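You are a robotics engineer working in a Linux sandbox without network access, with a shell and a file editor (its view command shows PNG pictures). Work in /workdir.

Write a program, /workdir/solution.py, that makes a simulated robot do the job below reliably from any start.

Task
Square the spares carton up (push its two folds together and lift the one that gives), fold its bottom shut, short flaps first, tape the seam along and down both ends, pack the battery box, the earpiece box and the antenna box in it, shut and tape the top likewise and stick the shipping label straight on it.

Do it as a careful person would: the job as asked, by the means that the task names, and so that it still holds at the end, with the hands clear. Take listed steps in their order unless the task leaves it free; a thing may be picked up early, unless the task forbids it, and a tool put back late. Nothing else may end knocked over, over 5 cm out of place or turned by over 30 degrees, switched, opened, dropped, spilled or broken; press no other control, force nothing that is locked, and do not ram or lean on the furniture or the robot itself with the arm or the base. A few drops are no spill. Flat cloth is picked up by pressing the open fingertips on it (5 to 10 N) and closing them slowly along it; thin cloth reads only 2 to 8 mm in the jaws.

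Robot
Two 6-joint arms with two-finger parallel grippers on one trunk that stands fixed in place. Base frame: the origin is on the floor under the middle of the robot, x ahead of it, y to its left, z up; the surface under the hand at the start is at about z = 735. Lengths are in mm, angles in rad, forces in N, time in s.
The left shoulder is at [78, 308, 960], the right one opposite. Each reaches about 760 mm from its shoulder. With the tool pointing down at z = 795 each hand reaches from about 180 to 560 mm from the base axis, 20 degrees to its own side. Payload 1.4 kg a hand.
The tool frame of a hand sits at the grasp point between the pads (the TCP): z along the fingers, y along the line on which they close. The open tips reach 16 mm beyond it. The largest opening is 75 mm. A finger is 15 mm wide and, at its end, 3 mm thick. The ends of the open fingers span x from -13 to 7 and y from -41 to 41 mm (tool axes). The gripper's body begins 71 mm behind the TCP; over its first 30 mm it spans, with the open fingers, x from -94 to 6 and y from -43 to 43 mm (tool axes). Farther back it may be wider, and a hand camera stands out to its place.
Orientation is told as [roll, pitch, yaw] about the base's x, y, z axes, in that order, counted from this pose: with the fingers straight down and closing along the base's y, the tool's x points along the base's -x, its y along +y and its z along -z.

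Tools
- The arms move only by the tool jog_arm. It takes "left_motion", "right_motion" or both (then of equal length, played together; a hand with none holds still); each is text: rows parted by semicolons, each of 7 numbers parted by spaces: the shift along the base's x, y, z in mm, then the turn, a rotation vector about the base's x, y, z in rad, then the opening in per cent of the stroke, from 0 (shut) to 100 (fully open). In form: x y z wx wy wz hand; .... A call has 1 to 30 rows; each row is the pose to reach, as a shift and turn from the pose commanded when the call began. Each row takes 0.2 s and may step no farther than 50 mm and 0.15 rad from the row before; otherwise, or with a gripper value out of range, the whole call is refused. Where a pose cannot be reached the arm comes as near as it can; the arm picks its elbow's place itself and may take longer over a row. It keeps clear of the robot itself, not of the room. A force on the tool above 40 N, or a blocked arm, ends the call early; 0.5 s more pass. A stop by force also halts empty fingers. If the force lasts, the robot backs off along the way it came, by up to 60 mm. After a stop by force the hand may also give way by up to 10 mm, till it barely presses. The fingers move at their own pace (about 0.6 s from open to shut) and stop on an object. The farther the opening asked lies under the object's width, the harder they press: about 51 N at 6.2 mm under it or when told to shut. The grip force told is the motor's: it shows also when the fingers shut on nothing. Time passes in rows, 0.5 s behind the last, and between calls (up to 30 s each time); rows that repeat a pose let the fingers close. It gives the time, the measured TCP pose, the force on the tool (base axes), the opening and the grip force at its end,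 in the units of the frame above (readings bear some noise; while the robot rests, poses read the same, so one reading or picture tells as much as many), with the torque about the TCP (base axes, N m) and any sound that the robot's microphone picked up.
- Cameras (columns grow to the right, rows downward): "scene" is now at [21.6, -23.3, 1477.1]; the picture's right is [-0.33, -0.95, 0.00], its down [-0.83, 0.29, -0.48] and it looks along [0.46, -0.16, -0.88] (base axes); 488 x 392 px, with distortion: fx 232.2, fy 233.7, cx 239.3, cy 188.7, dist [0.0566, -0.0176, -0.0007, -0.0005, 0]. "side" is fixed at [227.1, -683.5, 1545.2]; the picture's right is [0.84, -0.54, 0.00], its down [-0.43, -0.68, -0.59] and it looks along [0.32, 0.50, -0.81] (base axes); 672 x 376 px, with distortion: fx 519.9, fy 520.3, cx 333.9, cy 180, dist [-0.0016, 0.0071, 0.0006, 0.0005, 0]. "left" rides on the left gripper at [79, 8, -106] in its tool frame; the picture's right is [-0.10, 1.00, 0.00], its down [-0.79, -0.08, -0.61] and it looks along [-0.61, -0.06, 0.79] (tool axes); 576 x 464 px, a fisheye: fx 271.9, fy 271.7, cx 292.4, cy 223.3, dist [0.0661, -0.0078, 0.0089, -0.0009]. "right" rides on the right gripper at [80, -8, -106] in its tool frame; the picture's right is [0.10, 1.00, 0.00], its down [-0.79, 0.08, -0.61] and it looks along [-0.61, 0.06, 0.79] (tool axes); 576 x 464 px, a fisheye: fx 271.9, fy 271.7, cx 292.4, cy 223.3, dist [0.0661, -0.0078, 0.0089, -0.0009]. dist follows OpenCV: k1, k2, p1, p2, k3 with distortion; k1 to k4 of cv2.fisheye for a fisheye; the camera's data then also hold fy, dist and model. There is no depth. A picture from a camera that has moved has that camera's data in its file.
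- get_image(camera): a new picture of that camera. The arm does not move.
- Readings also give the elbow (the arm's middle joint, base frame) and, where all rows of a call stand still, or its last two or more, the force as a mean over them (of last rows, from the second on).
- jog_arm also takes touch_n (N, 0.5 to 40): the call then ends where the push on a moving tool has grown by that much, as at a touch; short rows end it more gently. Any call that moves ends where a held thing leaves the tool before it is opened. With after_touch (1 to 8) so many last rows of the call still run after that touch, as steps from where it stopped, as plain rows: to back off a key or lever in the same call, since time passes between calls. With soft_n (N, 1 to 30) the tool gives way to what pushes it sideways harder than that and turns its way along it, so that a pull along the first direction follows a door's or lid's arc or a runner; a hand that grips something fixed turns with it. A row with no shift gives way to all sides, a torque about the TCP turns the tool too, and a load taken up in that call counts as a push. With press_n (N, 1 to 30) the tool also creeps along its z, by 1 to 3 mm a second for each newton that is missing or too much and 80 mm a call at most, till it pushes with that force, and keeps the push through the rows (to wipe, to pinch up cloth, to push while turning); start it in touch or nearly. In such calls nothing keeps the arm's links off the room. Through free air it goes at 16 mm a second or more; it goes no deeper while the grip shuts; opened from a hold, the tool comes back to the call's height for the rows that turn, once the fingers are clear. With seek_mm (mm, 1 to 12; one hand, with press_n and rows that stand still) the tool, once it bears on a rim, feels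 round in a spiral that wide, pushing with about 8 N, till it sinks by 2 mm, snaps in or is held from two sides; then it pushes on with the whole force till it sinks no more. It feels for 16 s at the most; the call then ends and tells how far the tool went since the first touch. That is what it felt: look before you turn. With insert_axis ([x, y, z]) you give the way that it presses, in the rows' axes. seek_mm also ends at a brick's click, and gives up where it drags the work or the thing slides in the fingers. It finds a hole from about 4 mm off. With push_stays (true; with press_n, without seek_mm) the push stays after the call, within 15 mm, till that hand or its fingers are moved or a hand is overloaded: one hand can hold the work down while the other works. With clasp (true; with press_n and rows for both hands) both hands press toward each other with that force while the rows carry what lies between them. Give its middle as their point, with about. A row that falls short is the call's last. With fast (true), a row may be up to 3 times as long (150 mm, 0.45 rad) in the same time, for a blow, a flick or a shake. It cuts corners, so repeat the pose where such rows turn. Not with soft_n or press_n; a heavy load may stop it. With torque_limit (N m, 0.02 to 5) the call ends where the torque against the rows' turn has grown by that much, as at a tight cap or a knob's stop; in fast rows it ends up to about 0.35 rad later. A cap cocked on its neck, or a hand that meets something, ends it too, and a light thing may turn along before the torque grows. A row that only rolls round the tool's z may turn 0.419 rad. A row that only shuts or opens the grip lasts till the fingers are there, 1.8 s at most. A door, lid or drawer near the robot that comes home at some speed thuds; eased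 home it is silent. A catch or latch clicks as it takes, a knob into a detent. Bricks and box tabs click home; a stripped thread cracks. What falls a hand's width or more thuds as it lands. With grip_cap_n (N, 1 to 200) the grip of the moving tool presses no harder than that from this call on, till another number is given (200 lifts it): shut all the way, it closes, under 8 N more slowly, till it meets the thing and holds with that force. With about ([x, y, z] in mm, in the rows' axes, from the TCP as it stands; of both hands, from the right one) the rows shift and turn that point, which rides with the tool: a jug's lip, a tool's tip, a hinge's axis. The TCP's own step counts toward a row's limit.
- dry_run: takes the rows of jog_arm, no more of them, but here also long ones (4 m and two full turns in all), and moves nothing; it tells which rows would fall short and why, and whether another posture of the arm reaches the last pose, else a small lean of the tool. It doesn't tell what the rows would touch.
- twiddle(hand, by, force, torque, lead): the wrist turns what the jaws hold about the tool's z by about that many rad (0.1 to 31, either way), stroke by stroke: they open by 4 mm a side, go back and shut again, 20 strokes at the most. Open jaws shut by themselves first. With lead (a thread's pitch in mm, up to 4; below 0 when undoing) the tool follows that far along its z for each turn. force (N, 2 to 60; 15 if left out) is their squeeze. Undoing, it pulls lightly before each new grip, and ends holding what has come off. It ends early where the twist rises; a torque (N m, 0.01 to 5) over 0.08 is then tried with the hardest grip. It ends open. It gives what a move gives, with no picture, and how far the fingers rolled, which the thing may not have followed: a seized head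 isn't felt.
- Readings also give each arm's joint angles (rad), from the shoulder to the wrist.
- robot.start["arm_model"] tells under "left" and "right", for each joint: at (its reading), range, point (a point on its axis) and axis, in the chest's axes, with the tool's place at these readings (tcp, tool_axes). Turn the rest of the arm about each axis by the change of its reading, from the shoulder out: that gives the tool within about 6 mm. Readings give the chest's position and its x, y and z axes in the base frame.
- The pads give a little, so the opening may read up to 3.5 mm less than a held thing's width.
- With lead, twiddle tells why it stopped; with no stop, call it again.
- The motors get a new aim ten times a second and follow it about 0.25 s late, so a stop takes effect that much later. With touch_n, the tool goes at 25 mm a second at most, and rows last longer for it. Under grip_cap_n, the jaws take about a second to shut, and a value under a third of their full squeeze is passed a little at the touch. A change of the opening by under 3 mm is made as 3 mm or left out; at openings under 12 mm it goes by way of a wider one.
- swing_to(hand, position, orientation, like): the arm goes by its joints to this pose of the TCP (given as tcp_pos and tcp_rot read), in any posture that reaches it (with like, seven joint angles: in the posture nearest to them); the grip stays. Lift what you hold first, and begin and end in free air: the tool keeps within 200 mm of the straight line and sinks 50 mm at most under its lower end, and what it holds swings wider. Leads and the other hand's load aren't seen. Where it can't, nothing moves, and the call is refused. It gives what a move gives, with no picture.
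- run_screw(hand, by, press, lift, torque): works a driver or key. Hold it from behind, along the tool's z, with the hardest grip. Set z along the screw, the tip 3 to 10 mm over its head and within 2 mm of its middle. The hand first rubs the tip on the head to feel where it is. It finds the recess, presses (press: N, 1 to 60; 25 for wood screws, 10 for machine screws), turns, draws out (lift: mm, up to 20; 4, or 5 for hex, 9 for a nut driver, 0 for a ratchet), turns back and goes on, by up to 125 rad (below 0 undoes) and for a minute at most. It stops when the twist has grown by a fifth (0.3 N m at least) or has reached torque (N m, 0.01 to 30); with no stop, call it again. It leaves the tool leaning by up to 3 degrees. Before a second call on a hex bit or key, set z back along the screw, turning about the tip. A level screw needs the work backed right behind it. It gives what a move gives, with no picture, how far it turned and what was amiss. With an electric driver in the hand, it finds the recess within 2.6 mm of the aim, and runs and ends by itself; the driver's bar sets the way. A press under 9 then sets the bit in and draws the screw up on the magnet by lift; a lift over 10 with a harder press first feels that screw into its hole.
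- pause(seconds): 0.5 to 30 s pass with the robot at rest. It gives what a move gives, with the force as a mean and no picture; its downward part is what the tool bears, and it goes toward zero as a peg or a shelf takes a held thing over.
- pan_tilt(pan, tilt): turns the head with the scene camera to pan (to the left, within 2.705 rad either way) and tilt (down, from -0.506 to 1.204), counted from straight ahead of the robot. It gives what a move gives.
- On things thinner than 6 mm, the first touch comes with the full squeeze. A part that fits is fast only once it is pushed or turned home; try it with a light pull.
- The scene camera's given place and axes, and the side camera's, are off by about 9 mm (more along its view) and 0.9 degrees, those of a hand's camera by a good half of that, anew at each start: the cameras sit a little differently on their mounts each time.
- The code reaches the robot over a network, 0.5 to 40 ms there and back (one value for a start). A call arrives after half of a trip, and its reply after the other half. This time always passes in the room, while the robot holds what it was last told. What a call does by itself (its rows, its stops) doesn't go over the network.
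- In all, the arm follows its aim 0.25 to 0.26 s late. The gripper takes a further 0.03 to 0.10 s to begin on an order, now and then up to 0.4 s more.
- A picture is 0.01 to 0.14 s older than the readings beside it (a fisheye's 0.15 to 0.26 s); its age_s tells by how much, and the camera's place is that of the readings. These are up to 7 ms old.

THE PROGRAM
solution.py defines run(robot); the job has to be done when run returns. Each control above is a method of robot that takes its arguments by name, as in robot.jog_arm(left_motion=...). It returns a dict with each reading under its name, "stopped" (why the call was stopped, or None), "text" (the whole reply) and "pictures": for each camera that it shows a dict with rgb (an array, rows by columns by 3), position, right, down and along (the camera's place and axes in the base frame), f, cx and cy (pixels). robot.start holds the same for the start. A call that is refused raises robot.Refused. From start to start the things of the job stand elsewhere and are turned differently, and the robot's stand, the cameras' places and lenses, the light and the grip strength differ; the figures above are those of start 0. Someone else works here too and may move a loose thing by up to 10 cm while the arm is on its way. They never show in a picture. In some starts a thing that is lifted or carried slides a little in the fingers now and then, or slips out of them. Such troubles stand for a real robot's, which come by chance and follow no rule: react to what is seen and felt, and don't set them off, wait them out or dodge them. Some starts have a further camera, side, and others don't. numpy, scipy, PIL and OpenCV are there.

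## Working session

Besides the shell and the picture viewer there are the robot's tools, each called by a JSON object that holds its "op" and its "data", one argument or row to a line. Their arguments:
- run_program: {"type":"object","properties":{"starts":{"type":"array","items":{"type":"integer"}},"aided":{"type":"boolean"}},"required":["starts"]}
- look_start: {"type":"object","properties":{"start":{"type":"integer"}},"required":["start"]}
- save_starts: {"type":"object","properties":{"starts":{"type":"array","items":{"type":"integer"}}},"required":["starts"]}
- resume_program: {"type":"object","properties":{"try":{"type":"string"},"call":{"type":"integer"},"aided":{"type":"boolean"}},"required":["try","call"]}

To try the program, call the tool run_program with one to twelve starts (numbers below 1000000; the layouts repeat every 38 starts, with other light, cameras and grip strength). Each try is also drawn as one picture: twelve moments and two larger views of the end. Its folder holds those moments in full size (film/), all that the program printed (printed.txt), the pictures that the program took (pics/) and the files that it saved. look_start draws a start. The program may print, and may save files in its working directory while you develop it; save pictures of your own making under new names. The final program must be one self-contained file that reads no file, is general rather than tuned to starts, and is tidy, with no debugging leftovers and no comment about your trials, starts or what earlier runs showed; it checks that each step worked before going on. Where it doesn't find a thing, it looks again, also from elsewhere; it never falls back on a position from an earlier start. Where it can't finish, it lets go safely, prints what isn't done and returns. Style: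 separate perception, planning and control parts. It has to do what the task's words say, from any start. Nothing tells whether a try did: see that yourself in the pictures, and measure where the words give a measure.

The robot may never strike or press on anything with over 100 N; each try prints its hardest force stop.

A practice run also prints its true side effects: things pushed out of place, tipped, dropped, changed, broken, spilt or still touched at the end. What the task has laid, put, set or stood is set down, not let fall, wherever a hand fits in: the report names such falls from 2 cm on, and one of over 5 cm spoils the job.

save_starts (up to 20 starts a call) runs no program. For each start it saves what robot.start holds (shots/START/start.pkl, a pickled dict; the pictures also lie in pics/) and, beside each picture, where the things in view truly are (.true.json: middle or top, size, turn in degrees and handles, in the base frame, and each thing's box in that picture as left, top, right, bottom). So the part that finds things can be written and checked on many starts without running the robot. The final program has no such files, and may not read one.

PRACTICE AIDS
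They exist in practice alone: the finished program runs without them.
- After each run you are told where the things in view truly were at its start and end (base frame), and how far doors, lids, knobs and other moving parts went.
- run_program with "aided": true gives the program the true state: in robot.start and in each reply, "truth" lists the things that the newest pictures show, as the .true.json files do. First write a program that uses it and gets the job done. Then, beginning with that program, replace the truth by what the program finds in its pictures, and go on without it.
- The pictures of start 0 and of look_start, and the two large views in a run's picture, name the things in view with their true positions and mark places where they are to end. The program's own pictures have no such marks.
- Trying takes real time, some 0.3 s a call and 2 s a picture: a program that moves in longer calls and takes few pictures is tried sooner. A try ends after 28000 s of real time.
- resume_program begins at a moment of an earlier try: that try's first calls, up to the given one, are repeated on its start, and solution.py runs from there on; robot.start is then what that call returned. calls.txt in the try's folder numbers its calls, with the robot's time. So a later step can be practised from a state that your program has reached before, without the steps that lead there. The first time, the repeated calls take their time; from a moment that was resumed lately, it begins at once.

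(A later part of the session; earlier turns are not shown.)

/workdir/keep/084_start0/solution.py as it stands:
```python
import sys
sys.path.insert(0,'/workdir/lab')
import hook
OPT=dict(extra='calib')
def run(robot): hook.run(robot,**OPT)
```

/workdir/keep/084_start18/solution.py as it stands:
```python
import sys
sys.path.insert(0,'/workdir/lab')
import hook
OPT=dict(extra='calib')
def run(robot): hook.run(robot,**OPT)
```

```bash
cd /workdir && cat src/perception.py | head -c 29500
```

```text
from things import *

# ======================================================================================================================
# Perception
# ======================================================================================================================


def first_hits(start, rays, faces):
    """For each ray, the number of the first face that it meets (-1 for none) and how far away that is."""
    normals = unit(np.cross(faces[:, 1] - faces[:, 0], faces[:, 3] - faces[:, 0]))
    slope = rays @ normals.T
    ranges = ((faces[:, 0] - start) * normals).sum(-1) / np.where(np.abs(slope) < 1e-9, 1e-9, slope)
    inward = np.cross(normals[:, None], np.roll(faces, -1, 1) - faces)
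    margins = np.einsum('rk,fek->rfe', rays, inward) * ranges[..., None] + ((start - faces) * inward).sum(-1)
    ranges = np.where((margins >= 0).all(-1) & (ranges > 0), ranges, np.inf)
    return np.where(np.isfinite(ranges.min(1)), ranges.argmin(1), -1), ranges.min(1)


def marked(faces, marks):
    """The points on faces' edges that marks stand for: each a face, a corner and a share of the way to the next."""
    face, corner, share = marks
    return faces[face, corner] * (1 - share) + faces[face, (corner + 1) % 4] * share


class Camera:
    """Maps between the pixels of one picture and the base frame."""

    def __init__(self, data, mount=None):
        u, _, vt = np.linalg.svd(np.column_stack([data['right'], data['down'], data['along']]))
        shift, turn = mount or (ZERO, np.eye(3))
        self.position, self.R = vec(*data['position']) + u @ vt @ shift, u @ vt @ turn
        self.focus, self.centre = vec(data['f'], data.get('fy', data['f'])), vec(data['cx'], data['cy'])
        self.k = vec(*data.get('dist', [0] * 5))
        self.fisheye = data.get('model') == 'fisheye'

    def project(self, points):
        seen, k = (points - self.position) @ self.R, self.k
        if self.fisheye:
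            r = norm(seen[..., :2]) + 1e-9
            angle = np.minimum(np.arctan2(r, seen[..., 2]), 1.7)
            plane = seen[..., :2] * (angle * np.polyval([*k[3::-1], 1], angle ** 2) / r)[..., None]
        else:
            x, y = np.moveaxis(seen[..., :2] / np.maximum(seen[..., 2:], 1e-3), -1, 0)
            r2 = np.minimum(x * x + y * y, 3.5)
            gain = np.polyval([k[4], k[1], k[0], 1], r2)
            plane = np.stack([x * gain + 2 * k[2] * x * y + k[3] * (r2 + 2 * x * x),
                              y * gain + 2 * k[3] * x * y + k[2] * (r2 + 2 * y * y)], -1)
        return plane * self.focus + self.centre

    def onto(self, points, z):
        """Where the rays through these points meet the level plane at z."""
        rays = points - self.position
        return self.position + rays * ((z - self.position[2]) / np.minimum(rays[..., 2], -1e-3))[..., None]


class Picture:
    """A picture with its camera, the arms that hide parts of it, and its colours as they differ from the table's."""

    def __init__(self, data, arms, mount=None, usual_shade=None):
        self.data, self.camera, self.arms = data, Camera(data, mount), arms
        self.rgb = np.asarray(data['rgb'], np.float32)
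        logs = np.log(cv2.GaussianBlur(self.rgb, (0, 0), 0.6) + 4)
        shades = np.dstack([logs[..., 0] - logs[..., 1], logs[..., 1] - logs[..., 2], logs[..., 1]])
        self.shade = self.table_shade(shades)
        if usual_shade is not None and norm((self.shade - usual_shade)[:2]) > 0.06:
            self.shade = usual_shade
        self.red, self.yellow, self.light = np.moveaxis(shades - self.shade, -1, 0)
        self.brown = 3.25 * self.red + 4.05 * self.yellow

    def table_shade(self, shades):
        """The table is the warmer one of the bright colours in the middle of the work."""
        points = grid(range(330, 660, 8), range(-640, 170, 8), [TABLE]).T
        seen = self.sample(shades, points[self.shows(points)])
        if len(seen) < 50:
            seen = shades.reshape(-1, 3)
        bright = seen[seen[:, 2] >= np.percentile(seen[:, 2], 92) - 0.15]
        return np.median(bright[bright[:, 1] >= np.percentile(bright[:, 1], 35)], 0).astype(np.float32)

    def paint(self, colour, shade=0.0):
        """For each pixel, how much it has of this colour, from 0 to 1."""
        red, yellow, light, brown = self.red, self.yellow, self.light + shade, self.brown
        return {
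            'brown': lambda: ramp(brown - 0.8 * np.clip(light, -0.3, 0.2), 0.45, 0.95) * ramp(red, 0, 0.05),
            'tape': lambda: ramp(brown, 1.9, 2.6) * ramp(red, 0.15, 0.22),
            'white': lambda: ramp(-brown, 0.3, 0.7) * ramp(light, -0.5, -0.25),
            'dark': lambda: ramp(-light, 0.6, 1.0),
            'table': lambda: ramp(light, -0.5, -0.25),
            'platform': lambda: ramp(-yellow, 0.1, 0.25) * ramp(-light, 0.3, 0.6),
            'gun': lambda: ramp(red, 0.19, 0.27),
            'battery box': lambda: ramp(-yellow, 0.35, 0.55) * ramp(-red, 0.2, 0.35) * ramp(light, -1.6, -1.2),
            'earpiece box': lambda: ramp(-red, 0.17, 0.3) * ramp(yellow, -0.2, -0.05),
            'antenna box': lambda: (ramp(yellow, 0.25, 0.45) * ramp(yellow - 2.5 * red, 0.05, 0.2)
                                    * ramp(red, -0.1, -0.03)),
            'pale': lambda: ramp(-yellow, 0.04, 0.11) * ramp(light, -0.7, -0.4),
        }[colour]().astype(np.float32)

    def at(self, image, pixels):
        flat = pixels.reshape(-1, 2).astype(np.float32)
        rows = np.resize(flat, (len(flat) // 1000 + 1, 1000, 2))
        values = cv2.remap(image, rows, None, cv2.INTER_LINEAR, borderMode=cv2.BORDER_REPLICATE)
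        return values.reshape(-1, *image.shape[2:])[:len(flat)].reshape(pixels.shape[:-1] + image.shape[2:])

    def sample(self, image, points):
        return self.at(image, self.camera.project(points))

    def spans(self, points, lengths):
        """The pixels that lengths cover at these points."""
        seen = (points - self.camera.position) @ self.camera.R
        return lengths * self.camera.focus[0] / np.maximum(norm(seen) if self.camera.fisheye else seen[..., 2], lengths)

    def spread(self, paint, thing, width):
        """The paint, smeared over a width at a thing's place."""
        return cv2.dilate(paint, np.ones((1 + int(self.spans(thing.origin, width)),) * 2))

    def shows(self, points):
        """Which points lie in the picture with no arm before them."""
        pixels = self.camera.project(points)
        framed = ((pixels > 2) & (pixels < vec(*self.rgb.shape[1::-1]) - 3)).all(-1)
        rays, to_balls = points - self.camera.position, self.arms.middles - self.camera.position
        ranges = norm(rays)[..., None]
        along = np.clip((rays / ranges) @ to_balls.T, 0, ranges)
        squares = (to_balls ** 2).sum(-1) - 2 * along * ((rays / ranges) @ to_balls.T) + along ** 2
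        return framed & (squares > self.arms.radii ** 2).all(-1)

    def locate(self, thing, evidence, reach, yaws, table=None, cell=4.0):
        """The place within reach, and on the table, where the thing covers the most evidence; also that a cell."""
        z = thing.faces()[..., 2].mean()
        shadows = [self.camera.onto(replace(thing, yaw=yaw).faces(), z)[..., :2] for yaw in yaws]
        low, high = np.min(shadows, (0, 1, 2)) - cell, np.max(shadows, (0, 1, 2)) + cell
        steps, size = int(reach / cell), np.ceil((high - low) / cell).astype(int)
        xs, ys = (low[i] + cell * np.arange(-steps, size[i] + steps) for i in (0, 1))
        cells = np.stack(np.broadcast_arrays(xs[None], ys[:, None], z), -1)
        plan = (self.sample(evidence, cells) * self.shows(cells)).astype(np.float32)
        shifts = cell * np.dstack(np.meshgrid(*[np.arange(-steps, steps + 1)] * 2, [0]))
        allowed = True if table is None else table.inside(thing.origin + shifts) > 0
        best = -np.inf, thing, 0.0
        for yaw, shadow in zip(yaws, shadows):
            mask = np.zeros(size[::-1], np.uint8)
            for face in shadow:
                cv2.fillConvexPoly(mask, np.round((face - low) / cell * 8).astype(np.int32), 1, shift=3)
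            scores = np.where(allowed, cv2.matchTemplate(plan, mask.astype(np.float32), cv2.TM_CCORR), -1e9)
            row, column = np.unravel_index(scores.argmax(), scores.shape)
            if scores.max() > best[0]:
                x, y = vec(thing.x, thing.y) + shifts[row, column, :2]
                best = scores.max(), replace(thing, x=x, y=y, yaw=yaw), scores.max() / mask.sum()
        return best[1:]

    def edges(self, faces, spacing):
        """Marks on the faces' edges, where these can be seen.

        Also the direction across each edge in the picture, outward on the outline, and which ones are on the outline.
        """
        sides = np.roll(faces, -1, 1) - faces
        counts = np.maximum(norm(sides) / spacing, 1).astype(int)
        marks = np.array([(f, c, (i + 0.5) / n) for (f, c), n in np.ndenumerate(counts) for i in range(n)])
        face, corner, share = marks[:, 0].astype(int), marks[:, 1].astype(int), marks[:, 2:]
        points, start = faces[face, corner] + share * sides[face, corner], self.camera.position
        rays, ranges = unit(points - start), norm(points - start)
        aside = unit(np.cross(rays, sides[face, corner]) + 1e-9) * 2.5 / self.camera.focus[0]
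        one, other = (first_hits(start, unit(rays + sign * aside), faces)[0] for sign in (1, -1))
        normals = unit(np.cross(sides[:, 0], sides[:, 1]))
        outside = (one < 0) != (other < 0)
        folded = (one >= 0) & (other >= 0) & (np.abs((normals[one] * normals[other]).sum(-1)) < 0.9)
        keep = (outside | folded) & (first_hits(start, rays, faces)[1] > ranges - 8) & self.shows(points)
        pixels = self.camera.project(points)
        across = self.camera.project(points + aside * (ranges * np.where(one < 0, 1, -1))[:, None]) - pixels
        along = unit(self.camera.project(points + 0.01 * sides[face, corner]) - pixels + 1e-9)
        across = unit(across - along * (across * along).sum(-1, keepdims=True) + 1e-9)
        return (face[keep], corner[keep], share[keep]), across[keep], outside[keep]

    def snap(self, pixels, across, outside, paint, reach):
        """How far across from each pixel the best edge lies, and how clear it is, from 0 to 1."""
        offsets = np.arange(-reach - 2, reach + 2.1, 0.5)
        along = across[:, ::-1] * vec(1, -1)
        probes = pixels[:, None] + offsets[:, None] * across[:, None]
        colours = np.mean([self.at(self.rgb, probes + k * along[:, None]) for k in (-1, 0, 1)], 0)
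        steps = norm(colours[:, 2:] - colours[:, :-2])[:, 2:-2] / (colours.mean((1, 2))[:, None] + 30)
        painted = self.at(paint, probes)
        falls = np.where(outside[:, None], ramp(painted[:, 1:-7] - painted[:, 7:-1], 0.1, 0.5), 0.6)
        peaks = (steps[:, 1:-1] >= steps[:, :-2]) & (steps[:, 1:-1] >= steps[:, 2:])
        clear = ramp(steps[:, 1:-1], 0.03, 0.12) * falls * peaks
        offsets = offsets[4:-4]
        best = (clear * np.sqrt(steps[:, 1:-1]) * np.exp(-(offsets / reach) ** 2)).argmax(1)
        rows = np.arange(len(best))
        before, peak, after = (steps[rows, best + k] for k in (0, 1, 2))
        lopsided = np.clip((after - before) / (2 * peak - before - after + 1e-9), -1, 1)
        return offsets[best] + 0.25 * lopsided, clear[rows, best]

    def silhouette(self, faces):
        """The pixels that faces cover where no arm hides them."""
        mask, balls = np.zeros(self.light.shape, np.uint8), self.arms
        for face in self.camera.project(faces):
            cv2.fillConvexPoly(mask, np.round(face * 8).astype(np.int32), 1, shift=3)
        for pixel, radius in zip(self.camera.project(balls.middles), self.spans(balls.middles, balls.radii)):
            cv2.circle(mask, np.clip(pixel, -9999, 9999).astype(int).tolist(), int(radius), 0, -1)
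        return mask

    def likeness(self, thing, paint, fitted=False):
        """How well the picture bears a thing out, by paint and edges. Once it is fitted, all its edges must show."""
        faces = thing.faces()
        marks, across, outside = self.edges(faces, 7.0)
        if not len(across):
            return 0.0
        clear = self.snap(self.camera.project(marked(faces, marks)), across, outside, paint, 1.0)[1]
        merits = 10 * (clear - 0.6) if fitted else 3 * (clear - 0.25)
        return ((paint - 0.5) * self.silhouette(faces)).sum() + merits.sum()

    def refine(self, thing, paint, spreads, reaches=(4, 3, 2, 1.5), spacing=7.0, expected=None):
        """Fits the named fields of a thing to the edges in the picture; each may stray by about its spread.

        Gives the thing, and how many points of its outline show and which share of these lies on an edge.
        """
        names, spread = list(spreads), vec(*spreads.values())
        values, first = (vec(*(getattr(one, name) for name in names)) for one in (thing, expected or thing))

        def varied(v):
            return replace(thing, **dict(zip(names, v.tolist())))

        def pixels_of(v):
            return self.camera.project(marked(varied(v).faces(), marks))

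        for reach in reaches:
            marks, across, outside = self.edges(varied(values).faces(), spacing)
            if outside.sum() < 4:
                return thing, 0, 0.0
            pixels = pixels_of(values)
            offsets, clear = self.snap(pixels, across, outside, paint, reach)
            slopes = np.column_stack([((pixels_of(values + step) - pixels) * across).sum(-1) / step.sum()
                                      for step in np.diag(0.02 * spread)])
            change = np.zeros(len(names))
            for _ in range(5):
                weights = clear / (1 + ((offsets - slopes @ change) / (0.3 * reach)) ** 2)
                change = np.linalg.solve((slopes.T * weights) @ slopes + np.diag(spread ** -2),
                                         (slopes.T * weights) @ offsets + (first - values) / spread ** 2)
            values = values + change
        on_edge = (np.abs(offsets - slopes @ change) < 1) & (clear > 0.3)
        return varied(values), outside.sum(), on_edge[outside].mean()


@dataclass(frozen=True)
class Seeming:
    """Faces as they seem to lie to a camera that sits off its told pose, which is at the origin."""
    shape: np.ndarray
    origin: np.ndarray
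    x: float = 0.0
    y: float = 0.0
    z: float = 0.0
    roll: float = 0.0
    pitch: float = 0.0
    yaw: float = 0.0

    @property
    def turn(self):
        return rz(self.yaw) @ ry(self.pitch) @ rx(self.roll)

    def faces(self):
        return self.origin + (self.shape - self.origin + vec(self.x, self.y, self.z)) @ self.turn.T


def find_mount(picture):
    """How the head camera really sits, as a shift and a turn in its own axes; None if the platform doesn't show."""
    camera, paint = picture.camera, picture.paint('platform')
    told = Seeming(sheet(vec(153, -396, 910), 792 * EY, -221 * EX)[None], camera.position)
    deck, _ = picture.locate(told, paint - 0.5, 48, (-2, -1, 0, 1, 2))
    spreads = dict(x=9, y=9, z=11, roll=0.9, pitch=0.9, yaw=0.9)
    deck, shown, fitting = picture.refine(deck, paint, spreads, (6, 5, 4, 3, 2, 1.5), 5.0, told)
    if shown < 100 or fitting < 0.55:
        return None
    return -camera.R.T @ vec(deck.x, deck.y, deck.z), camera.R.T @ deck.turn.T @ camera.R


def carried(data, read, true):
    """A hand camera's data, for the hand's true pose in place of the one that was read."""
    turn = true[1] @ read[1].T
    axes = {axis: turn @ data[axis] for axis in ('right', 'down', 'along')}
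    return {**data, **axes, 'position': true[0] + turn @ (data['position'] - read[0])}


def trace_flat(picture, flat):
    """Points of the flat carton's outline, the pixels where they show and the way across it there; or None.

    The camera may be turned far from its told pose.
    """
    camera, brown, best = picture.camera, picture.paint('brown'), ZERO
    (block,), told = flat.blocks(), Seeming(flat.faces(), camera.position)
    for step, width in ((2.5, 12), (0.8, 5)):
        angles = best + grid(*[np.arange(-6, 7) * step] * 3).T
        turns = np.swapaxes(rz(angles[:, 2]) @ ry(angles[:, 1]) @ rx(angles[:, 0]), 1, 2)
        inner, outer = (camera.position + (outline(block.grown(by).faces()[5:], 24) - camera.position) @ turns
                        for by in (-width, width))
        falls = (picture.sample(brown, inner) - picture.sample(brown, outer)) * picture.shows(outer)
        best = angles[falls.sum(1).argmax()]
    spreads = dict(x=15, y=15, z=15, roll=4, pitch=4, yaw=4)
    seen, shown, fitting = picture.refine(replace(told, roll=best[0], pitch=best[1], yaw=best[2]), brown, spreads,
                                          (14, 10, 8, 6, 4, 3, 2), 6.0)
    if shown < 100 or fitting < 0.45:
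        return None
    marks, across, outside = picture.edges(seen.faces(), 6.0)
    pixels = camera.project(marked(seen.faces(), marks))
    offsets, clear = picture.snap(pixels, across, outside, brown, 3)
    kept = outside & (clear > 0.5)
    return marked(told.shape, marks)[kept], (pixels + offsets[:, None] * across)[kept], across[kept]


def find_fingertip(pictures, expected):
    """The pixel of a finger's apex: the finger is dark in all pictures, and what lies behind it is not."""
    offsets = np.dstack(np.meshgrid(*[np.arange(-32, 32, 0.25)] * 2))
    patches = [picture.at(picture.rgb.max(-1), expected + offsets) for picture in pictures]
    patch = np.percentile(patches, 70, 0)
    dark = (patch < np.percentile(patch, (3, 70)).mean()).astype(np.uint8)
    parts = cv2.connectedComponents(cv2.morphologyEx(dark, cv2.MORPH_OPEN, np.ones((9, 9))))[1]
    finger = offsets[parts == 1 + np.bincount(parts[-1], minlength=2)[1:].argmax()]
    top = finger[finger[:, 1] < finger[:, 1].min(initial=32) + 4]
    return expected + top.mean(0) if len(top) and np.ptp(top[:, 0]) < 12 else None


def fit_arm(hand, views, flat):
    """An arm's flaw and its camera's mount, from views (picture, tool pose as read) of the flat carton; or None."""
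    traces = [(picture.data, read, trace) for picture, read in views if (trace := trace_flat(picture, flat))]
    first, (p, R) = views[0]
    apexes = p + vec((5, -39.5, 15.5), (5, 39.5, 15.5)) @ R.T
    tips = [find_fingertip([picture for picture, _ in views], pixel) for pixel in first.camera.project(apexes)]
    spreads = np.r_[np.radians((2, 2, 3, 5, 4, 5)), [8] * 3, 3.2, 3.2, 5.5, np.radians([0.35] * 3)]

    def named(values):
        angles, shift, place, turn = np.split(values * spreads, (6, 9, 12))
        return Flaw(angles, shift), (place, from_rotvec(turn))

    def misses(values):
        flaw, mount = named(values)
        parts = []
        for data, read, (points, pixels, across) in traces:
            p, R = tool_pose(hand, solve(hand, *read)[0] + flaw.angles)
            camera = Camera(carried(data, read, (p + flaw.shift, R)), mount)
            parts.append(((camera.project(points) - pixels) * across).sum(-1))
        return np.concatenate(parts)

    def all_misses(values):
        pixels = Camera(first.data, named(values)[1]).project(apexes)
        return np.concatenate([misses(values) / 9, values] + [a - b for a, b in zip(pixels, tips) if b is not None])

    if len(traces) < 5:
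        return None
    best = least_squares(all_misses, np.zeros(len(spreads))).x
    return named(best) if misses(best).std() < 3 else None


def find_table(picture):
    """The table by its front and left edges, where the picture gets darker."""
    def edge(lines, outward):
        shown = picture.shows(lines)
        level = np.where(shown, picture.sample(picture.paint('table'), lines), np.nan)
        falls = np.nansum(level[:-4] - level[4:], 1) / (5 + shown[4:].sum(1))
        return lines[2 + falls.argmax(), 0] @ np.abs(outward)

    front = edge(grid(range(420, 190, -3), range(-450, 120, 6), [TABLE]).T.reshape(77, -1, 3), -EX)
    strip = grid(front + np.arange(10, 150, 4), range(90, 540, 3), [TABLE]).T.reshape(-1, 150, 3)
    table = Table(front, edge(strip.swapaxes(0, 1), EY), 0)
    table, shown, fitting = picture.refine(table, picture.paint('table'), dict(x=10, y=10, yaw=3), (6, 4, 2))
    return table if shown > 50 and fitting > 0.25 else None


def find_leaflet(picture, table):
    """The leaflet by its foot: white above it, and none of that before or beside it."""
    white = picture.paint('white')
    along, across = grid(np.linspace(-205, 205, 30), (10, 20))
    ends, up = grid((-1, 1), np.linspace(10, 70, 15))
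    inner = np.r_[np.c_[0.45 * across, along, 0.89 * across], np.c_[0.45 * up, 200 * ends, 0.89 * up]]
    outer = np.r_[np.c_[-across, along, 0 * across], np.c_[0.45 * up, 222 * ends, 0.89 * up]]
    x, y, yaw = grid(table.x + np.arange(330, 600, 10), table.y + np.arange(-680, -300, 12), range(-16, 17, 4))
    inner, outer = (np.c_[x, y, 0 * x + TABLE][:, None] + p @ np.swapaxes(rz(yaw), 1, 2) for p in (inner, outer))
    score = ((picture.sample(white, inner) - picture.sample(white, outer)) * picture.shows(outer)).mean(1)
    best = score.argmax()
    leaflet = Leaflet(x[best], y[best], yaw[best])
    return picture.refine(leaflet, white, dict(x=10, y=10, yaw=4), (4, 2))[0] if score[best] > 0.15 else None


def find_box(picture, guess, reach, table):
    """A box by its colour and the pale print beside that."""
    hue = picture.paint(guess.name)
    paint = np.maximum(hue, picture.paint('pale')) * picture.spread(hue, guess, 70)
    paint = cv2.morphologyEx(paint, cv2.MORPH_CLOSE, np.ones((3, 3)), iterations=2)
    evidence = hue + paint - 0.55
    box, cover = picture.locate(guess, evidence, reach, range(0, 180, 10), table)
    starts = [picture.locate(box, evidence, 24, [box.yaw + turn])[0] for turn in (0, -7, 7, 45, 70, 90, 110, 135)]
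    reaches = np.geomspace(max(4, picture.spans(box.origin, 10)), 1.5, 4).round(1)
    fits = [picture.refine(start, paint, dict(x=10, y=10, yaw=10), reaches, 4.0) for start in starts]
    box, shown, fitting = max(fits, key=lambda fit: picture.likeness(fit[0], paint))
    return box if cover > 0.12 and shown > 25 and fitting > (0.2 if picture.camera.fisheye else 0.4) else None


def is_hidden(picture, thing, screen):
    """Whether another thing hides a fair part of a thing's top."""
    rays = outline(thing.blocks()[0].grown(8).faces()[5:]) - picture.camera.position
    return (first_hits(picture.camera.position, unit(rays), screen.faces())[1] < norm(rays) - 30).mean() > 0.1


def find_feeder(picture, guess, reach, table):
    """The feeder by the white label in its dark frame."""
    white, dark = picture.paint('white'), picture.paint('dark')
    evidence = 2 * dark * picture.spread(white, guess, 90) + white * picture.spread(dark, guess, 90) - 0.7
    feeder, cover = picture.locate(guess, evidence, reach, range(-45, 46, 10), replace(table, y=table.y - 40))
    label, _ = picture.locate(Label(feeder.x, feeder.y, 0), white - 0.3, 40, range(-48, 49, 6), cell=3.0)
    label, shown, fitting = picture.refine(label, white, dict(x=10, y=10, yaw=10), spacing=4.0)
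    return feeder.put(label) if cover > 0.1 and shown > 40 and fitting > 0.5 else None


def find_gun(picture, guess, reach, yaws, table):
    paint = picture.paint('gun')
    gun, cover = picture.locate(guess, paint - 0.5, reach, yaws, table)
    gun, shown, fitting = picture.refine(gun, paint, dict(x=10, y=10, yaw=8), spacing=5.0)
    return gun if cover > 0.12 and shown > 30 and fitting > 0.4 else None


def find_flat(picture, guess, reach, yaws, table):
    """The flat carton. The slots between its upper flaps are dark, and lie nearer to the fold at -a."""
    brown = picture.paint('brown')
    flat, cover = picture.locate(guess, brown - 0.5, reach, yaws, table, 6.0)
    flat, shown, fitting = picture.refine(flat, brown, dict(x=10, y=10, yaw=5), (5, 3, 2, 1.5))
    if cover < 0.15 or shown < 60 or fitting < 0.5:
        return None
    x, y = flat.at(Tube.WALL)[:2]
    along, across = grid(range(40, 61, 2), np.r_[-128:-56:4, 60:132:4])

    def slots(tube):
        points = tube.world(np.c_[along, across, 0 * along + 13]).reshape(11, -1, 3)
        light = picture.sample(picture.light, points)
        return ((np.median(light, 0) - light.min(0)) * picture.shows(points).all(0)).sum()

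    return max(flat, replace(flat, x=x, y=y, yaw=wrapped(flat.yaw + 180)), key=slots)


def find_carton(picture, guess, reach, turn, table, doubts):
    """The lying or standing carton. doubts: field -> the values that it may have."""
    brown = picture.paint('brown')
    spreads = dict(x=10, y=10, yaw=5)
    if isinstance(guess, Tube):
        spreads['angle'] = 5
    else:
        spreads.update({side: 6 if 8 < getattr(guess, side) < 80 else 0.7 for side in SIDES}, skew=guess.play)
    spreads.update(dict.fromkeys(doubts, 6))
    carton = guess
    for _ in range(2):
        carton, cover = picture.locate(carton, brown - 0.5, reach, carton.yaw + np.linspace(-turn, turn, 9), table)
        for name, values in doubts.items():
            carton = max((replace(carton, **{name: v}) for v in values), key=lambda c: picture.likeness(c, brown))
        reach, turn = 16, min(turn, 6)
    carton, shown, fitting = picture.refine(carton, brown, spreads)
    return carton if cover > 0.1 and shown > 50 and fitting > 0.55 else None


def find_again(picture, carton):
    """The carton where it was, more exactly unless the hands hide too much of it."""
    seen, shown, fitting = picture.refine(carton, picture.paint('brown'), dict(x=6, y=6, yaw=3), (6, 4, 2, 1.5))
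    return seen if shown > 30 and fitting > 0.45 else carton


def has_moved(picture, thing, table):
    """Whether a thing lies well away from its place. Of a box, the colour tells enough."""
    if isinstance(thing, Box):
        block, = thing.blocks()
        paint = picture.paint(thing.name) > 0.6
        near, far = ((paint * picture.silhouette(block.grown(by).faces())).sum() for by in (18, 120))
        return near <= 0.9 * far
    paint = picture.paint('gun' if isinstance(thing, Gun) else 'brown') - 0.5
    seen, cover = picture.locate(thing, paint, 120, thing.yaw + vec(0, -6, 6, -14, 14, -25, 25), table)
    return not seen.near(thing, 22, 10) and cover > max(picture.locate(thing, paint, 12, [thing.yaw])[1] + 0.016, 0.08)


def find_label(picture, carton):
    """The label on the carton's top."""
    white = picture.paint('white')
    label, cover = picture.locate(Label(*carton.at(0, 20)[:2], carton.yaw, carton.rim + 5), white - 0.3, 66,
                                  carton.yaw + np.arange(-30, 31, 6), cell=3.0)
    label, shown, fitting = picture.refine(label, white, dict(x=10, y=10, yaw=10), spacing=4.0)
    return label if cover > 0.1 and shown > 40 and fitting > 0.5 else None


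def taped_share(picture, carton, start, end):
    """How much of a line on the carton bears tape, which is a deeper brown than the card beside it."""
    points = np.linspace(start, end, 40)[:, None] + vec(-12, 0, 12, -50, -40, 40, 50)[:, None] * EY
    brown = picture.sample(picture.brown, carton.world(points))
    return (np.median(brown[:, :3], 1) - np.median(brown[:, 3:], 1) > 0.5).mean()


def find_roll(picture, carton):
    """How far the carton is rolled over. Its outline stays the same, but its top is taped, then plain, then hollow."""
    if taped_share(picture, carton, (-100, 0, 4), (100, 0, 4)) > 0.7:
        return 0
    light = picture.sample(picture.light, carton.world(grid(range(-105, 106, 7), range(-70, 71, 7), [0]).T))
    return 180 if np.ptp(np.percentile(light, (5, 95))) > 0.3 else 90


def is_inside(picture, carton, name):
    """Whether the carton's floor shows enough of a box's colour."""
    points = carton.world(grid(range(-110, 111, 4), range(-80, 81, 4), [TABLE + 35 - carton.rim]).T)
    return 16 * picture.sample(picture.paint(name, 1.0), points).sum() > 0.1 * np.prod(BOX_SIZES[name][:2])


def find_likeliest(picture, guesses, turn, table):
    """The carton in that one of several states which the picture bears out best."""
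    brown = picture.paint('brown')
    for reach, turn in ((120, turn), (260, 2 * turn), (400, 80)):
        found = [find_carton(picture, guess, reach, turn, table, doubts) for guess, doubts in guesses]
        if any(found):
            return max(filter(None, found), key=lambda carton: picture.likeness(carton, brown, True))
    return None


def find_roller(picture, roller, axes):
    """The roller of a gun with these axes, by the edges of the tape that runs down to it and round it."""
    across = axes[:, 2]
    below = unit(np.cross(roller - picture.camera.position, across))
    side, height = grid((-1, 1), range(0, 60, 3))[:, :, None]
    rim = np.r_[(vec(-11.5, -6.5, 0) + 24 * side * EZ + height * vec(-0.49, 0.87, 0)) @ axes.T,
                13.5 * below + np.arange(-21, 22, 2)[:, None] * across]
    outward = np.r_[side * across, [below] * 22]
    places = roller + grid(range(-45, 46), range(-14, 15, 2)).T @ [across, below]
    deep, inner, outer = (places[:, None] + rim + by * outward for by in (-8, -2.5, 2.5))
    colour = picture.sample(picture.rgb, inner)
    step, blur = (np.sqrt(ramp(norm(picture.sample(picture.rgb, points) - colour) / (colour.mean(-1) + 30), 0, 1))
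                  for points in (outer, deep))
    weights = 0.3 + 0.7 * picture.sample(picture.paint('tape'), deep)
    scores = ((step - blur * np.abs(outward @ across)) * weights).mean(1)
    return places[scores.argmax()] if scores.max() > 0.2 else None
```

```bash
cd /workdir && cat src/perception.py | tail -c +29501; cat lab/vv.py; ls lab
```

```text
"""viewing runs"""
import sys,glob,json,pickle,os,io
sys.path.insert(0,'/workdir/lab')
import sol as S
from sol import *
from tru import *
from mont import mont
np.set_printoptions(precision=1,suppress=True,linewidth=200)
def rundir(r):
    a,*b=str(r).split('/'); return glob.glob('/workdir/runs/%03d_start%s'%(int(a),b[0] if b else '*'))[0]
def stream(f):
    f=open(f,'rb')
    while True:
        try: yield pickle.load(f)
        except EOFError: return
def eyes(r):
    d=rundir(r); out={}
    if os.path.exists(d+'/eye.pkl'):
        fs=sorted((f for f in glob.glob(d+'/pics/*.png') if '/000_' not in f),key=lambda f:int(f.split('/')[-1].split('_')[0]))
        L=list(stream(d+'/eye.pkl'))
        for e,f in zip(L[::-1],fs[::-1]): e['file']=f[:-3]; e['id']='%s:%d'%(r,e['n']); out[e['n']]=e
        out=dict(sorted(out.items()))
    return out
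def data_of(e):
    f=e['file']; j=dict(e.get('data') or json.load(open(f+'json'))); FLAWS.update(e.get('flaws',{})); j['rgb']=cv2.imread(f+'png')[...,::-1].copy(); return j
def pic(e,mount='own'): return Picture(data_of(e),e['arms'],e['mount'] if isinstance(mount,str) else mount)
def tr(e,name): return true_thing(S,e['truth'],name)
def draw(P,things=(),scale=2,box=None,points=(),paint=None):
    im=P.rgb.astype(np.uint8)[...,::-1] if paint is None else np.dstack([(255*np.clip(paint,0,1)).astype(np.uint8)]*3)
    im=cv2.resize(im,None,fx=scale,fy=scale,interpolation=cv2.INTER_CUBIC)
    dot=lambda p,c,r=4:cv2.circle(im,tuple((((p+.5)*scale-.5)*4).round().astype(int).tolist()),r,c,-1,cv2.LINE_AA,2)
    for t in things:
        if t is None or isinstance(t,str): continue
        F=t.faces(); (f,c,s),ac,ol=P.edges(F,7.); px=P.camera.project(F[f,c]*(1-s)+F[f,(c+1)%4]*s)
        for p,o in zip(px,ol): dot(p,(0,255,0) if o else (255,255,0))
    for p in points: dot(P.camera.project(np.array(p)),(255,0,255),6)
    if box is not None:
        if len(box)==2:
            c=P.camera.project(np.array(box[0])); r=box[1]; box=(c[0]-r,c[1]-r,c[0]+r,c[1]+r)
        x0,y0,x1,y1=[int(max(v,0)*scale) for v in box]; im=im[y0:y1,x0:x1]
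    return im
def shot(i,cam='scene'):
    st=pickle.load(open(f'/workdir/shots/{i}/start.pkl','rb')); return st['pictures'][cam],st
if __name__=='__main__':
    E=eyes(sys.argv[1]); ns=[int(x) for x in sys.argv[4:]]
    mont([draw(pic(E[n]),[t for k,t in E[n]['things'].items()],float(sys.argv[3])) for n in ns],'/tmp/v.png',int(sys.argv[2]),1,['%d %s'%(n,E[n]['who']) for n in ns])
def arms_of(st):
    A=Arms.__new__(Arms); A.state=st; A.loads=dict.fromkeys(HANDS,Load()); return A.balls(HANDS,13)
def shot_truth(i,cam='scene'): return {t['name']:t for t in json.load(open(glob.glob(f'/workdir/shots/{i}/pics/*{cam}.true.json')[0]))['things']}
def job_at(r,n=None):
    import hook
    L=[k for k in hook.records(rundir(r).split('/')[-1]) if n is None or k[0]<=n]; j=L[-1][2]; FLAWS.update(j.flaws); return j
def all_eyes(first=0):
    for d in sorted(glob.glob('/workdir/runs/*/eye.pkl')):
        r=d.split('/')[-2]
        if int(r[:3])>=first: yield from eyes('%d/%s'%(int(r[:3]),r.split('start')[1])).values()
_US={}
def upic(e):
    """picture with the camera's usual shade"""
    r=e['id'].split(':')[0]; k=(r,e['cam'])
    if k not in _US:
        L=[x for x in eyes(r).values() if x['cam']==e['cam']][:10]; _US[k]=np.median([pic(x).shade for x in L],0)
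    return Picture(data_of(e),e['arms'],e['mount'],_US[k])
__pycache__
armgap.py
boxset.py
build.py
bx.py
climbs.py
crop.py
drags.py
ed.py
ends.py
extras.py
fake.py
flaps.py
flaps2.py
flex.py
gaps.py
gr.py
hook.py
labels.py
lag.py
lands.py
lay.py
laycache.py
lays.py
laytest.py
lg.sh
mont.py
mv.py
parksim.py
pk.py
raises.py
rforce.py
rolls.py
seerr.py
sol.py
sum.sh
tapes.py
tips.py
top.py
touch.py
tp.sh
tru.py
ups.py
vv.py
why.py
```

```bash
cd /workdir && export OMP_NUM_THREADS=1 PYTHONPATH=$PYTHONPATH:lab:tmp && python3 lab/build.py dev; df -h /workdir | tail -1; du -sh runs
```

```text
3021 lines; 0 long
unused globals: []
/dev/vda        252G  9.6G   72G  12% /
6.2G	runs
```

{"op": "run_program", "data": {
  "starts": [1038,128,129,130,134,135,136,139,140,142,143,144],
  "aided": true
}}

```text
start 1038: the program ran to its end; ended at 103 s after 89 calls; force stops 0; side effects: none; picture: runs/113_start1038/film.png
truly, at the start (base frame, mm): spares carton middle [461.0, -180.0, 737.0], turned -105.0 degrees; battery box middle [496.0, 35.0, 749.0], turned 48.0 degrees; spares carton inside top [418.0, -168.0, 823.0], turned -105.0 degrees; earpiece box middle [590.0, 124.0, 751.0], turned 93.0 degrees; antenna box middle [365.0, 77.0, 748.0], turned 159.0 degrees; shipping label middle [603.0, 3.0, 810.0], turned -95.0 degrees; spares carton front bottom flap middle [370.0, -156.0, 737.0], turned to 0.0 degrees (shut 90.0, open 0.0); spares carton left bottom flap middle [383.0, -123.0, 744.0], turned to 0.0 degrees (shut 90.0, open 0.0); spares carton back bottom flap middle [327.0, -320.0, 747.0], turned to 0.0 degrees (shut 90.0, open 0.0); spares carton left wall middle [470.0, -146.0, 744.0], turned to 2.0 degrees (shut 90.0, open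 0.0); spares carton back wall middle [418.0, -344.0, 747.0], turned to 178.0 degrees (shut 90.0, open 0.0); spares carton right bottom flap middle [322.0, -355.0, 740.0], turned to -0.0 degrees (shut 90.0, open 0.0); spares carton right wall middle [409.0, -378.0, 740.0], turned to 2.0 degrees (shut 90.0, open 0.0); spares carton front top flap middle [552.0, -203.0, 737.0], turned to 0.0 degrees (shut 90.0, open 0.0); spares carton left top flap middle [557.0, -168.0, 744.0], turned to 0.0 degrees (shut 90.0, open 0.0); spares carton back top flap middle [509.0, -368.0, 747.0], turned to 0.0 degrees (shut 90.0, open 0.0)
truly, at the end (base frame, mm): battery box middle [496.0, 35.0, 749.0], turned 48.0 degrees; spares carton inside top [418.0, -168.0, 823.0], turned -105.0 degrees; earpiece box middle [590.0, 124.0, 751.0], turned 93.0 degrees; antenna box middle [365.0, 77.0, 748.0], turned 159.0 degrees; shipping label middle [603.0, 3.0, 810.0], turned -95.0 degrees; red tape gun middle [447.0, -609.0, 764.0], turned 6.0 degrees; spares carton right bottom flap middle [322.0, -355.0, 740.0], turned to -0.0 degrees (shut 90.0, open 0.0); spares carton right wall middle [409.0, -378.0, 740.0], turned to 2.0 degrees (shut 90.0, open 0.0); spares carton back bottom flap middle [327.0, -320.0, 747.0], turned to 0.0 degrees (shut 90.0, open 0.0); spares carton back wall middle [418.0, -344.0, 747.0], turned to 178.0 degrees (shut 90.0, open 0.0); spares carton right top flap middle [496.0, -401.0, 740.0], turned to -0.0 degrees (shut 90.0, open 0.0); spares carton back top flap middle [509.0, -368.0, 747.0], turned to 0.0 degrees (shut 90.0, open 0.0)
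truly, parts that move: spares carton front bottom flap turns from 90 (shut) to 0 (open) degrees: 0 at the start, 0 to 0 on the way, 0 at the end; spares carton left bottom flap turns from 90 (shut) to 0 (open) degrees: 0 at the start, 0 to 0 on the way, 0 at the end; spares carton back bottom flap turns from 90 (shut) to 0 (open) degrees: 0 at the start, 0 to 0 on the way, 0 at the end; spares carton left wall turns from 90 (shut) to 0 (open) degrees: 2 at the start, 2 to 2 on the way, 2 at the end; spares carton back wall turns from 90 (shut) to 0 (open) degrees: 178 at the start, 178 to 178 on the way, 178 at the end; spares carton right bottom flap turns from 90 (shut) to 0 (open) degrees: -0 at the start, -0 to -0 on the way, -0 at the end; spares carton right wall turns from 90 (shut) to 0 (open) degrees: 2 at the start, 2 to 2 on the way, 2 at the end; spares carton front top flap turns from 90 (shut) to 0 (open) degrees: 0 at the start, 0 to 0 on the way, 0 at the end
#36 Trouble: the left arm could not be measured.
#62 Trouble: the left arm could not be measured.
#88 Trouble: the left arm could not be measured.

start 128: the program ran to its end; ended at 809 s after 432 calls; force stops 0; side effects: ship carton right top is still touched; picture: runs/113_start128/film.png
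truly, at the start (base frame, mm): spares carton middle [450.0, -95.0, 737.0], turned -90.0 degrees; battery box middle [361.0, 78.0, 749.0], turned -26.0 degrees; spares carton inside top [405.0, -95.0, 823.0], turned -90.0 degrees; earpiece box middle [301.0, 179.0, 751.0], turned 46.0 degrees; antenna box middle [401.0, 253.0, 748.0], turned -83.0 degrees; shipping label middle [600.0, 150.0, 810.0], turned -90.0 degrees; spares carton left bottom flap middle [360.0, -60.0, 744.0], turned to 0.0 degrees (shut 90.0, open 0.0); spares carton front bottom flap middle [356.0, -95.0, 737.0], turned to 0.0 degrees (shut 90.0, open 0.0); spares carton left wall middle [450.0, -60.0, 744.0], turned to 2.0 degrees (shut 90.0, open 0.0); spares carton back bottom flap middle [356.0, -265.0, 747.0], turned to 0.0 degrees (shut 90.0, open 0.0); spares carton back wall middle [450.0, -265.0, 747.0], turned to 178.0 degrees (shut 90.0, open 0.0); spares carton right bottom flap middle [360.0, -300.0, 740.0], turned to -0.0 degrees (shut 90.0, open 0.0); spares carton left top flap middle [540.0, -60.0, 744.0], turned to 0.0 degrees (shut 90.0, open 0.0); spares carton front top flap middle [544.0, -95.0, 737.0], turned to 0.0 degrees (shut 90.0, open 0.0); spares carton right wall middle [450.0, -300.0, 740.0], turned to 2.0 degrees (shut 90.0, open 0.0); spares carton back top flap middle [544.0, -265.0, 747.0], turned to 0.0 degrees (shut 90.0, open 0.0)
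truly, at the end (base frame, mm): spares carton middle [485.0, -20.0, 787.0], turned -64.0 degrees; battery box middle [361.0, -98.0, 755.0], turned -64.0 degrees; spares carton inside top [407.0, -59.0, 743.0], turned -64.0 degrees; earpiece box middle [471.0, -53.0, 757.0], turned -64.0 degrees; antenna box middle [405.0, -63.0, 755.0], turned -61.0 degrees; shipping label middle [600.0, 150.0, 810.0], turned -90.0 degrees; spares carton right top flap middle [462.0, -169.0, 877.0], turned to 2.2 degrees (shut 90.0, open 0.0); spares carton right wall middle [462.0, -171.0, 787.0], turned to 87.9 degrees (shut 90.0, open 0.0); spares carton back top flap middle [333.0, -102.0, 881.0], turned to 1.2 degrees (shut 90.0, open 0.0); spares carton front top flap middle [482.0, -22.0, 881.0], turned to 4.5 degrees (shut 90.0, open 0.0); spares carton right bottom flap middle [442.0, -133.0, 740.0], turned to 89.8 degrees (shut 90.0, open 0.0); spares carton back wall middle [332.0, -102.0, 787.0], turned to 92.1 degrees (shut 90.0, open 0.0); spares carton back bottom flap middle [371.0, -83.0, 737.0], turned to 90.0 degrees (shut 90.0, open 0.0); spares carton front bottom flap middle [446.0, -39.0, 737.0], turned to 90.0 degrees (shut 90.0, open 0.0); spares carton left top flap middle [355.0, 47.0, 877.0], turned to 1.3 degrees (shut 90.0, open 0.0); spares carton left bottom flap middle [375.0, 10.0, 740.0], turned to 89.8 degrees (shut 90.0, open 0.0)
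truly, parts that move: spares carton left bottom flap turns from 90 (shut) to 0 (open) degrees: 0 at the start, -1.5 to 147.5 on the way, 89.8 at the end; spares carton front bottom flap turns from 90 (shut) to 0 (open) degrees: 0 at the start, -0.1 to 90.3 on the way, 90 at the end; spares carton left wall turns from 90 (shut) to 0 (open) degrees: 2 at the start, 2 to 135 on the way, 87.9 at the end; spares carton back bottom flap turns from 90 (shut) to 0 (open) degrees: 0 at the start, -10.6 to 90.3 on the way, 90 at the end; spares carton back wall turns from 90 (shut) to 0 (open) degrees: 178 at the start, 45 to 178 on the way, 92.1 at the end; spares carton right bottom flap turns from 90 (shut) to 0 (open) degrees: -0 at the start, -0 to 143.3 on the way, 89.8 at the end; spares carton left top flap turns from 90 (shut) to 0 (open) degrees: 0 at the start, 0 to 2 on the way, 1.3 at the end; spares carton front top flap turns from 90 (shut) to 0 (open) degrees: 0 at the start, -2.3 to 17.5 on the way, 4.5 at the end
#201 Trouble: the fingertips slipped off the front flap.
#216 Trouble: the fingertips slipped off the carton.
#411 Trouble: the right flap does not give.

start 129: the program ran to its end; ended at 1068 s after 558 calls; force stops 0; side effects: none; picture: runs/113_start129/film.png
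truly, at the start (base frame, mm): spares carton middle [408.0, -106.0, 737.0], turned -5.0 degrees; battery box middle [398.0, 149.0, 749.0], turned -104.0 degrees; spares carton inside top [404.0, -151.0, 823.0], turned -5.0 degrees; earpiece box middle [457.0, 266.0, 751.0], turned 28.0 degrees; antenna box middle [347.0, 302.0, 748.0], turned 59.0 degrees; shipping label middle [592.0, 280.0, 810.0], turned -105.0 degrees; spares carton left wall middle [373.0, -103.0, 744.0], turned to 2.0 degrees (shut 90.0, open 0.0); spares carton left bottom flap middle [365.0, -193.0, 744.0], turned to 0.0 degrees (shut 90.0, open 0.0); spares carton left top flap middle [380.0, -14.0, 744.0], turned to 0.0 degrees (shut 90.0, open 0.0); spares carton front bottom flap middle [400.0, -200.0, 737.0], turned to 0.0 degrees (shut 90.0, open 0.0); spares carton front top flap middle [416.0, -13.0, 737.0], turned to 0.0 degrees (shut 90.0, open 0.0); spares carton back wall middle [577.0, -120.0, 747.0], turned to 178.0 degrees (shut 90.0, open 0.0); spares carton back bottom flap middle [569.0, -214.0, 747.0], turned to 0.0 degrees (shut 90.0, open 0.0); label feeder middle [617.0, 274.0, 772.0], turned -105.0 degrees; spares carton back top flap middle [585.0, -27.0, 747.0], turned to 0.0 degrees (shut 90.0, open 0.0); red tape gun middle [480.0, -386.0, 764.0], turned 9.0 degrees
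truly, at the end (base frame, mm): spares carton middle [547.0, -86.0, 787.0], turned -42.0 degrees; battery box middle [454.0, -195.0, 755.0], turned -45.0 degrees; spares carton inside top [489.0, -150.0, 743.0], turned -42.0 degrees; earpiece box middle [535.0, -114.0, 757.0], turned -40.0 degrees; antenna box middle [480.0, -149.0, 755.0], turned -41.0 degrees; shipping label middle [512.0, -120.0, 840.0], turned -132.0 degrees; red tape gun middle [481.0, -387.0, 764.0], turned 12.0 degrees; label feeder middle [617.0, 274.0, 772.0], turned -105.0 degrees; spares carton back wall middle [426.0, -210.0, 787.0], turned to 88.0 degrees (shut 90.0, open 0.0); spares carton back top flap middle [455.0, -178.0, 838.0], turned to 90.2 degrees (shut 90.0, open 0.0)
truly, parts that move: spares carton left wall turns from 90 (shut) to 0 (open) degrees: 2 at the start, 2 to 135 on the way, 92 at the end; spares carton left bottom flap turns from 90 (shut) to 0 (open) degrees: 0 at the start, 0 to 149.7 on the way, 89.7 at the end; spares carton left top flap turns from 90 (shut) to 0 (open) degrees: 0 at the start, 0 to 147.6 on the way, 90 at the end; spares carton front bottom flap turns from 90 (shut) to 0 (open) degrees: 0 at the start, -0.5 to 90.3 on the way, 90 at the end; spares carton front top flap turns from 90 (shut) to 0 (open) degrees: 0 at the start, -3.7 to 90.3 on the way, 90.3 at the end; spares carton back wall turns from 90 (shut) to 0 (open) degrees: 178 at the start, 45 to 178 on the way, 88 at the end; spares carton back bottom flap turns from 90 (shut) to 0 (open) degrees: 0 at the start, -9.6 to 90.3 on the way, 90 at the end; spares carton back top flap turns from 90 (shut) to 0 (open) degrees: 0 at the start, -3.4 to 90.3 on the way, 90.2 at the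 end

start 130: the program ran to its end; ended at 1062 s after 545 calls; force stops 0; side effects: none; picture: runs/113_start130/film.png
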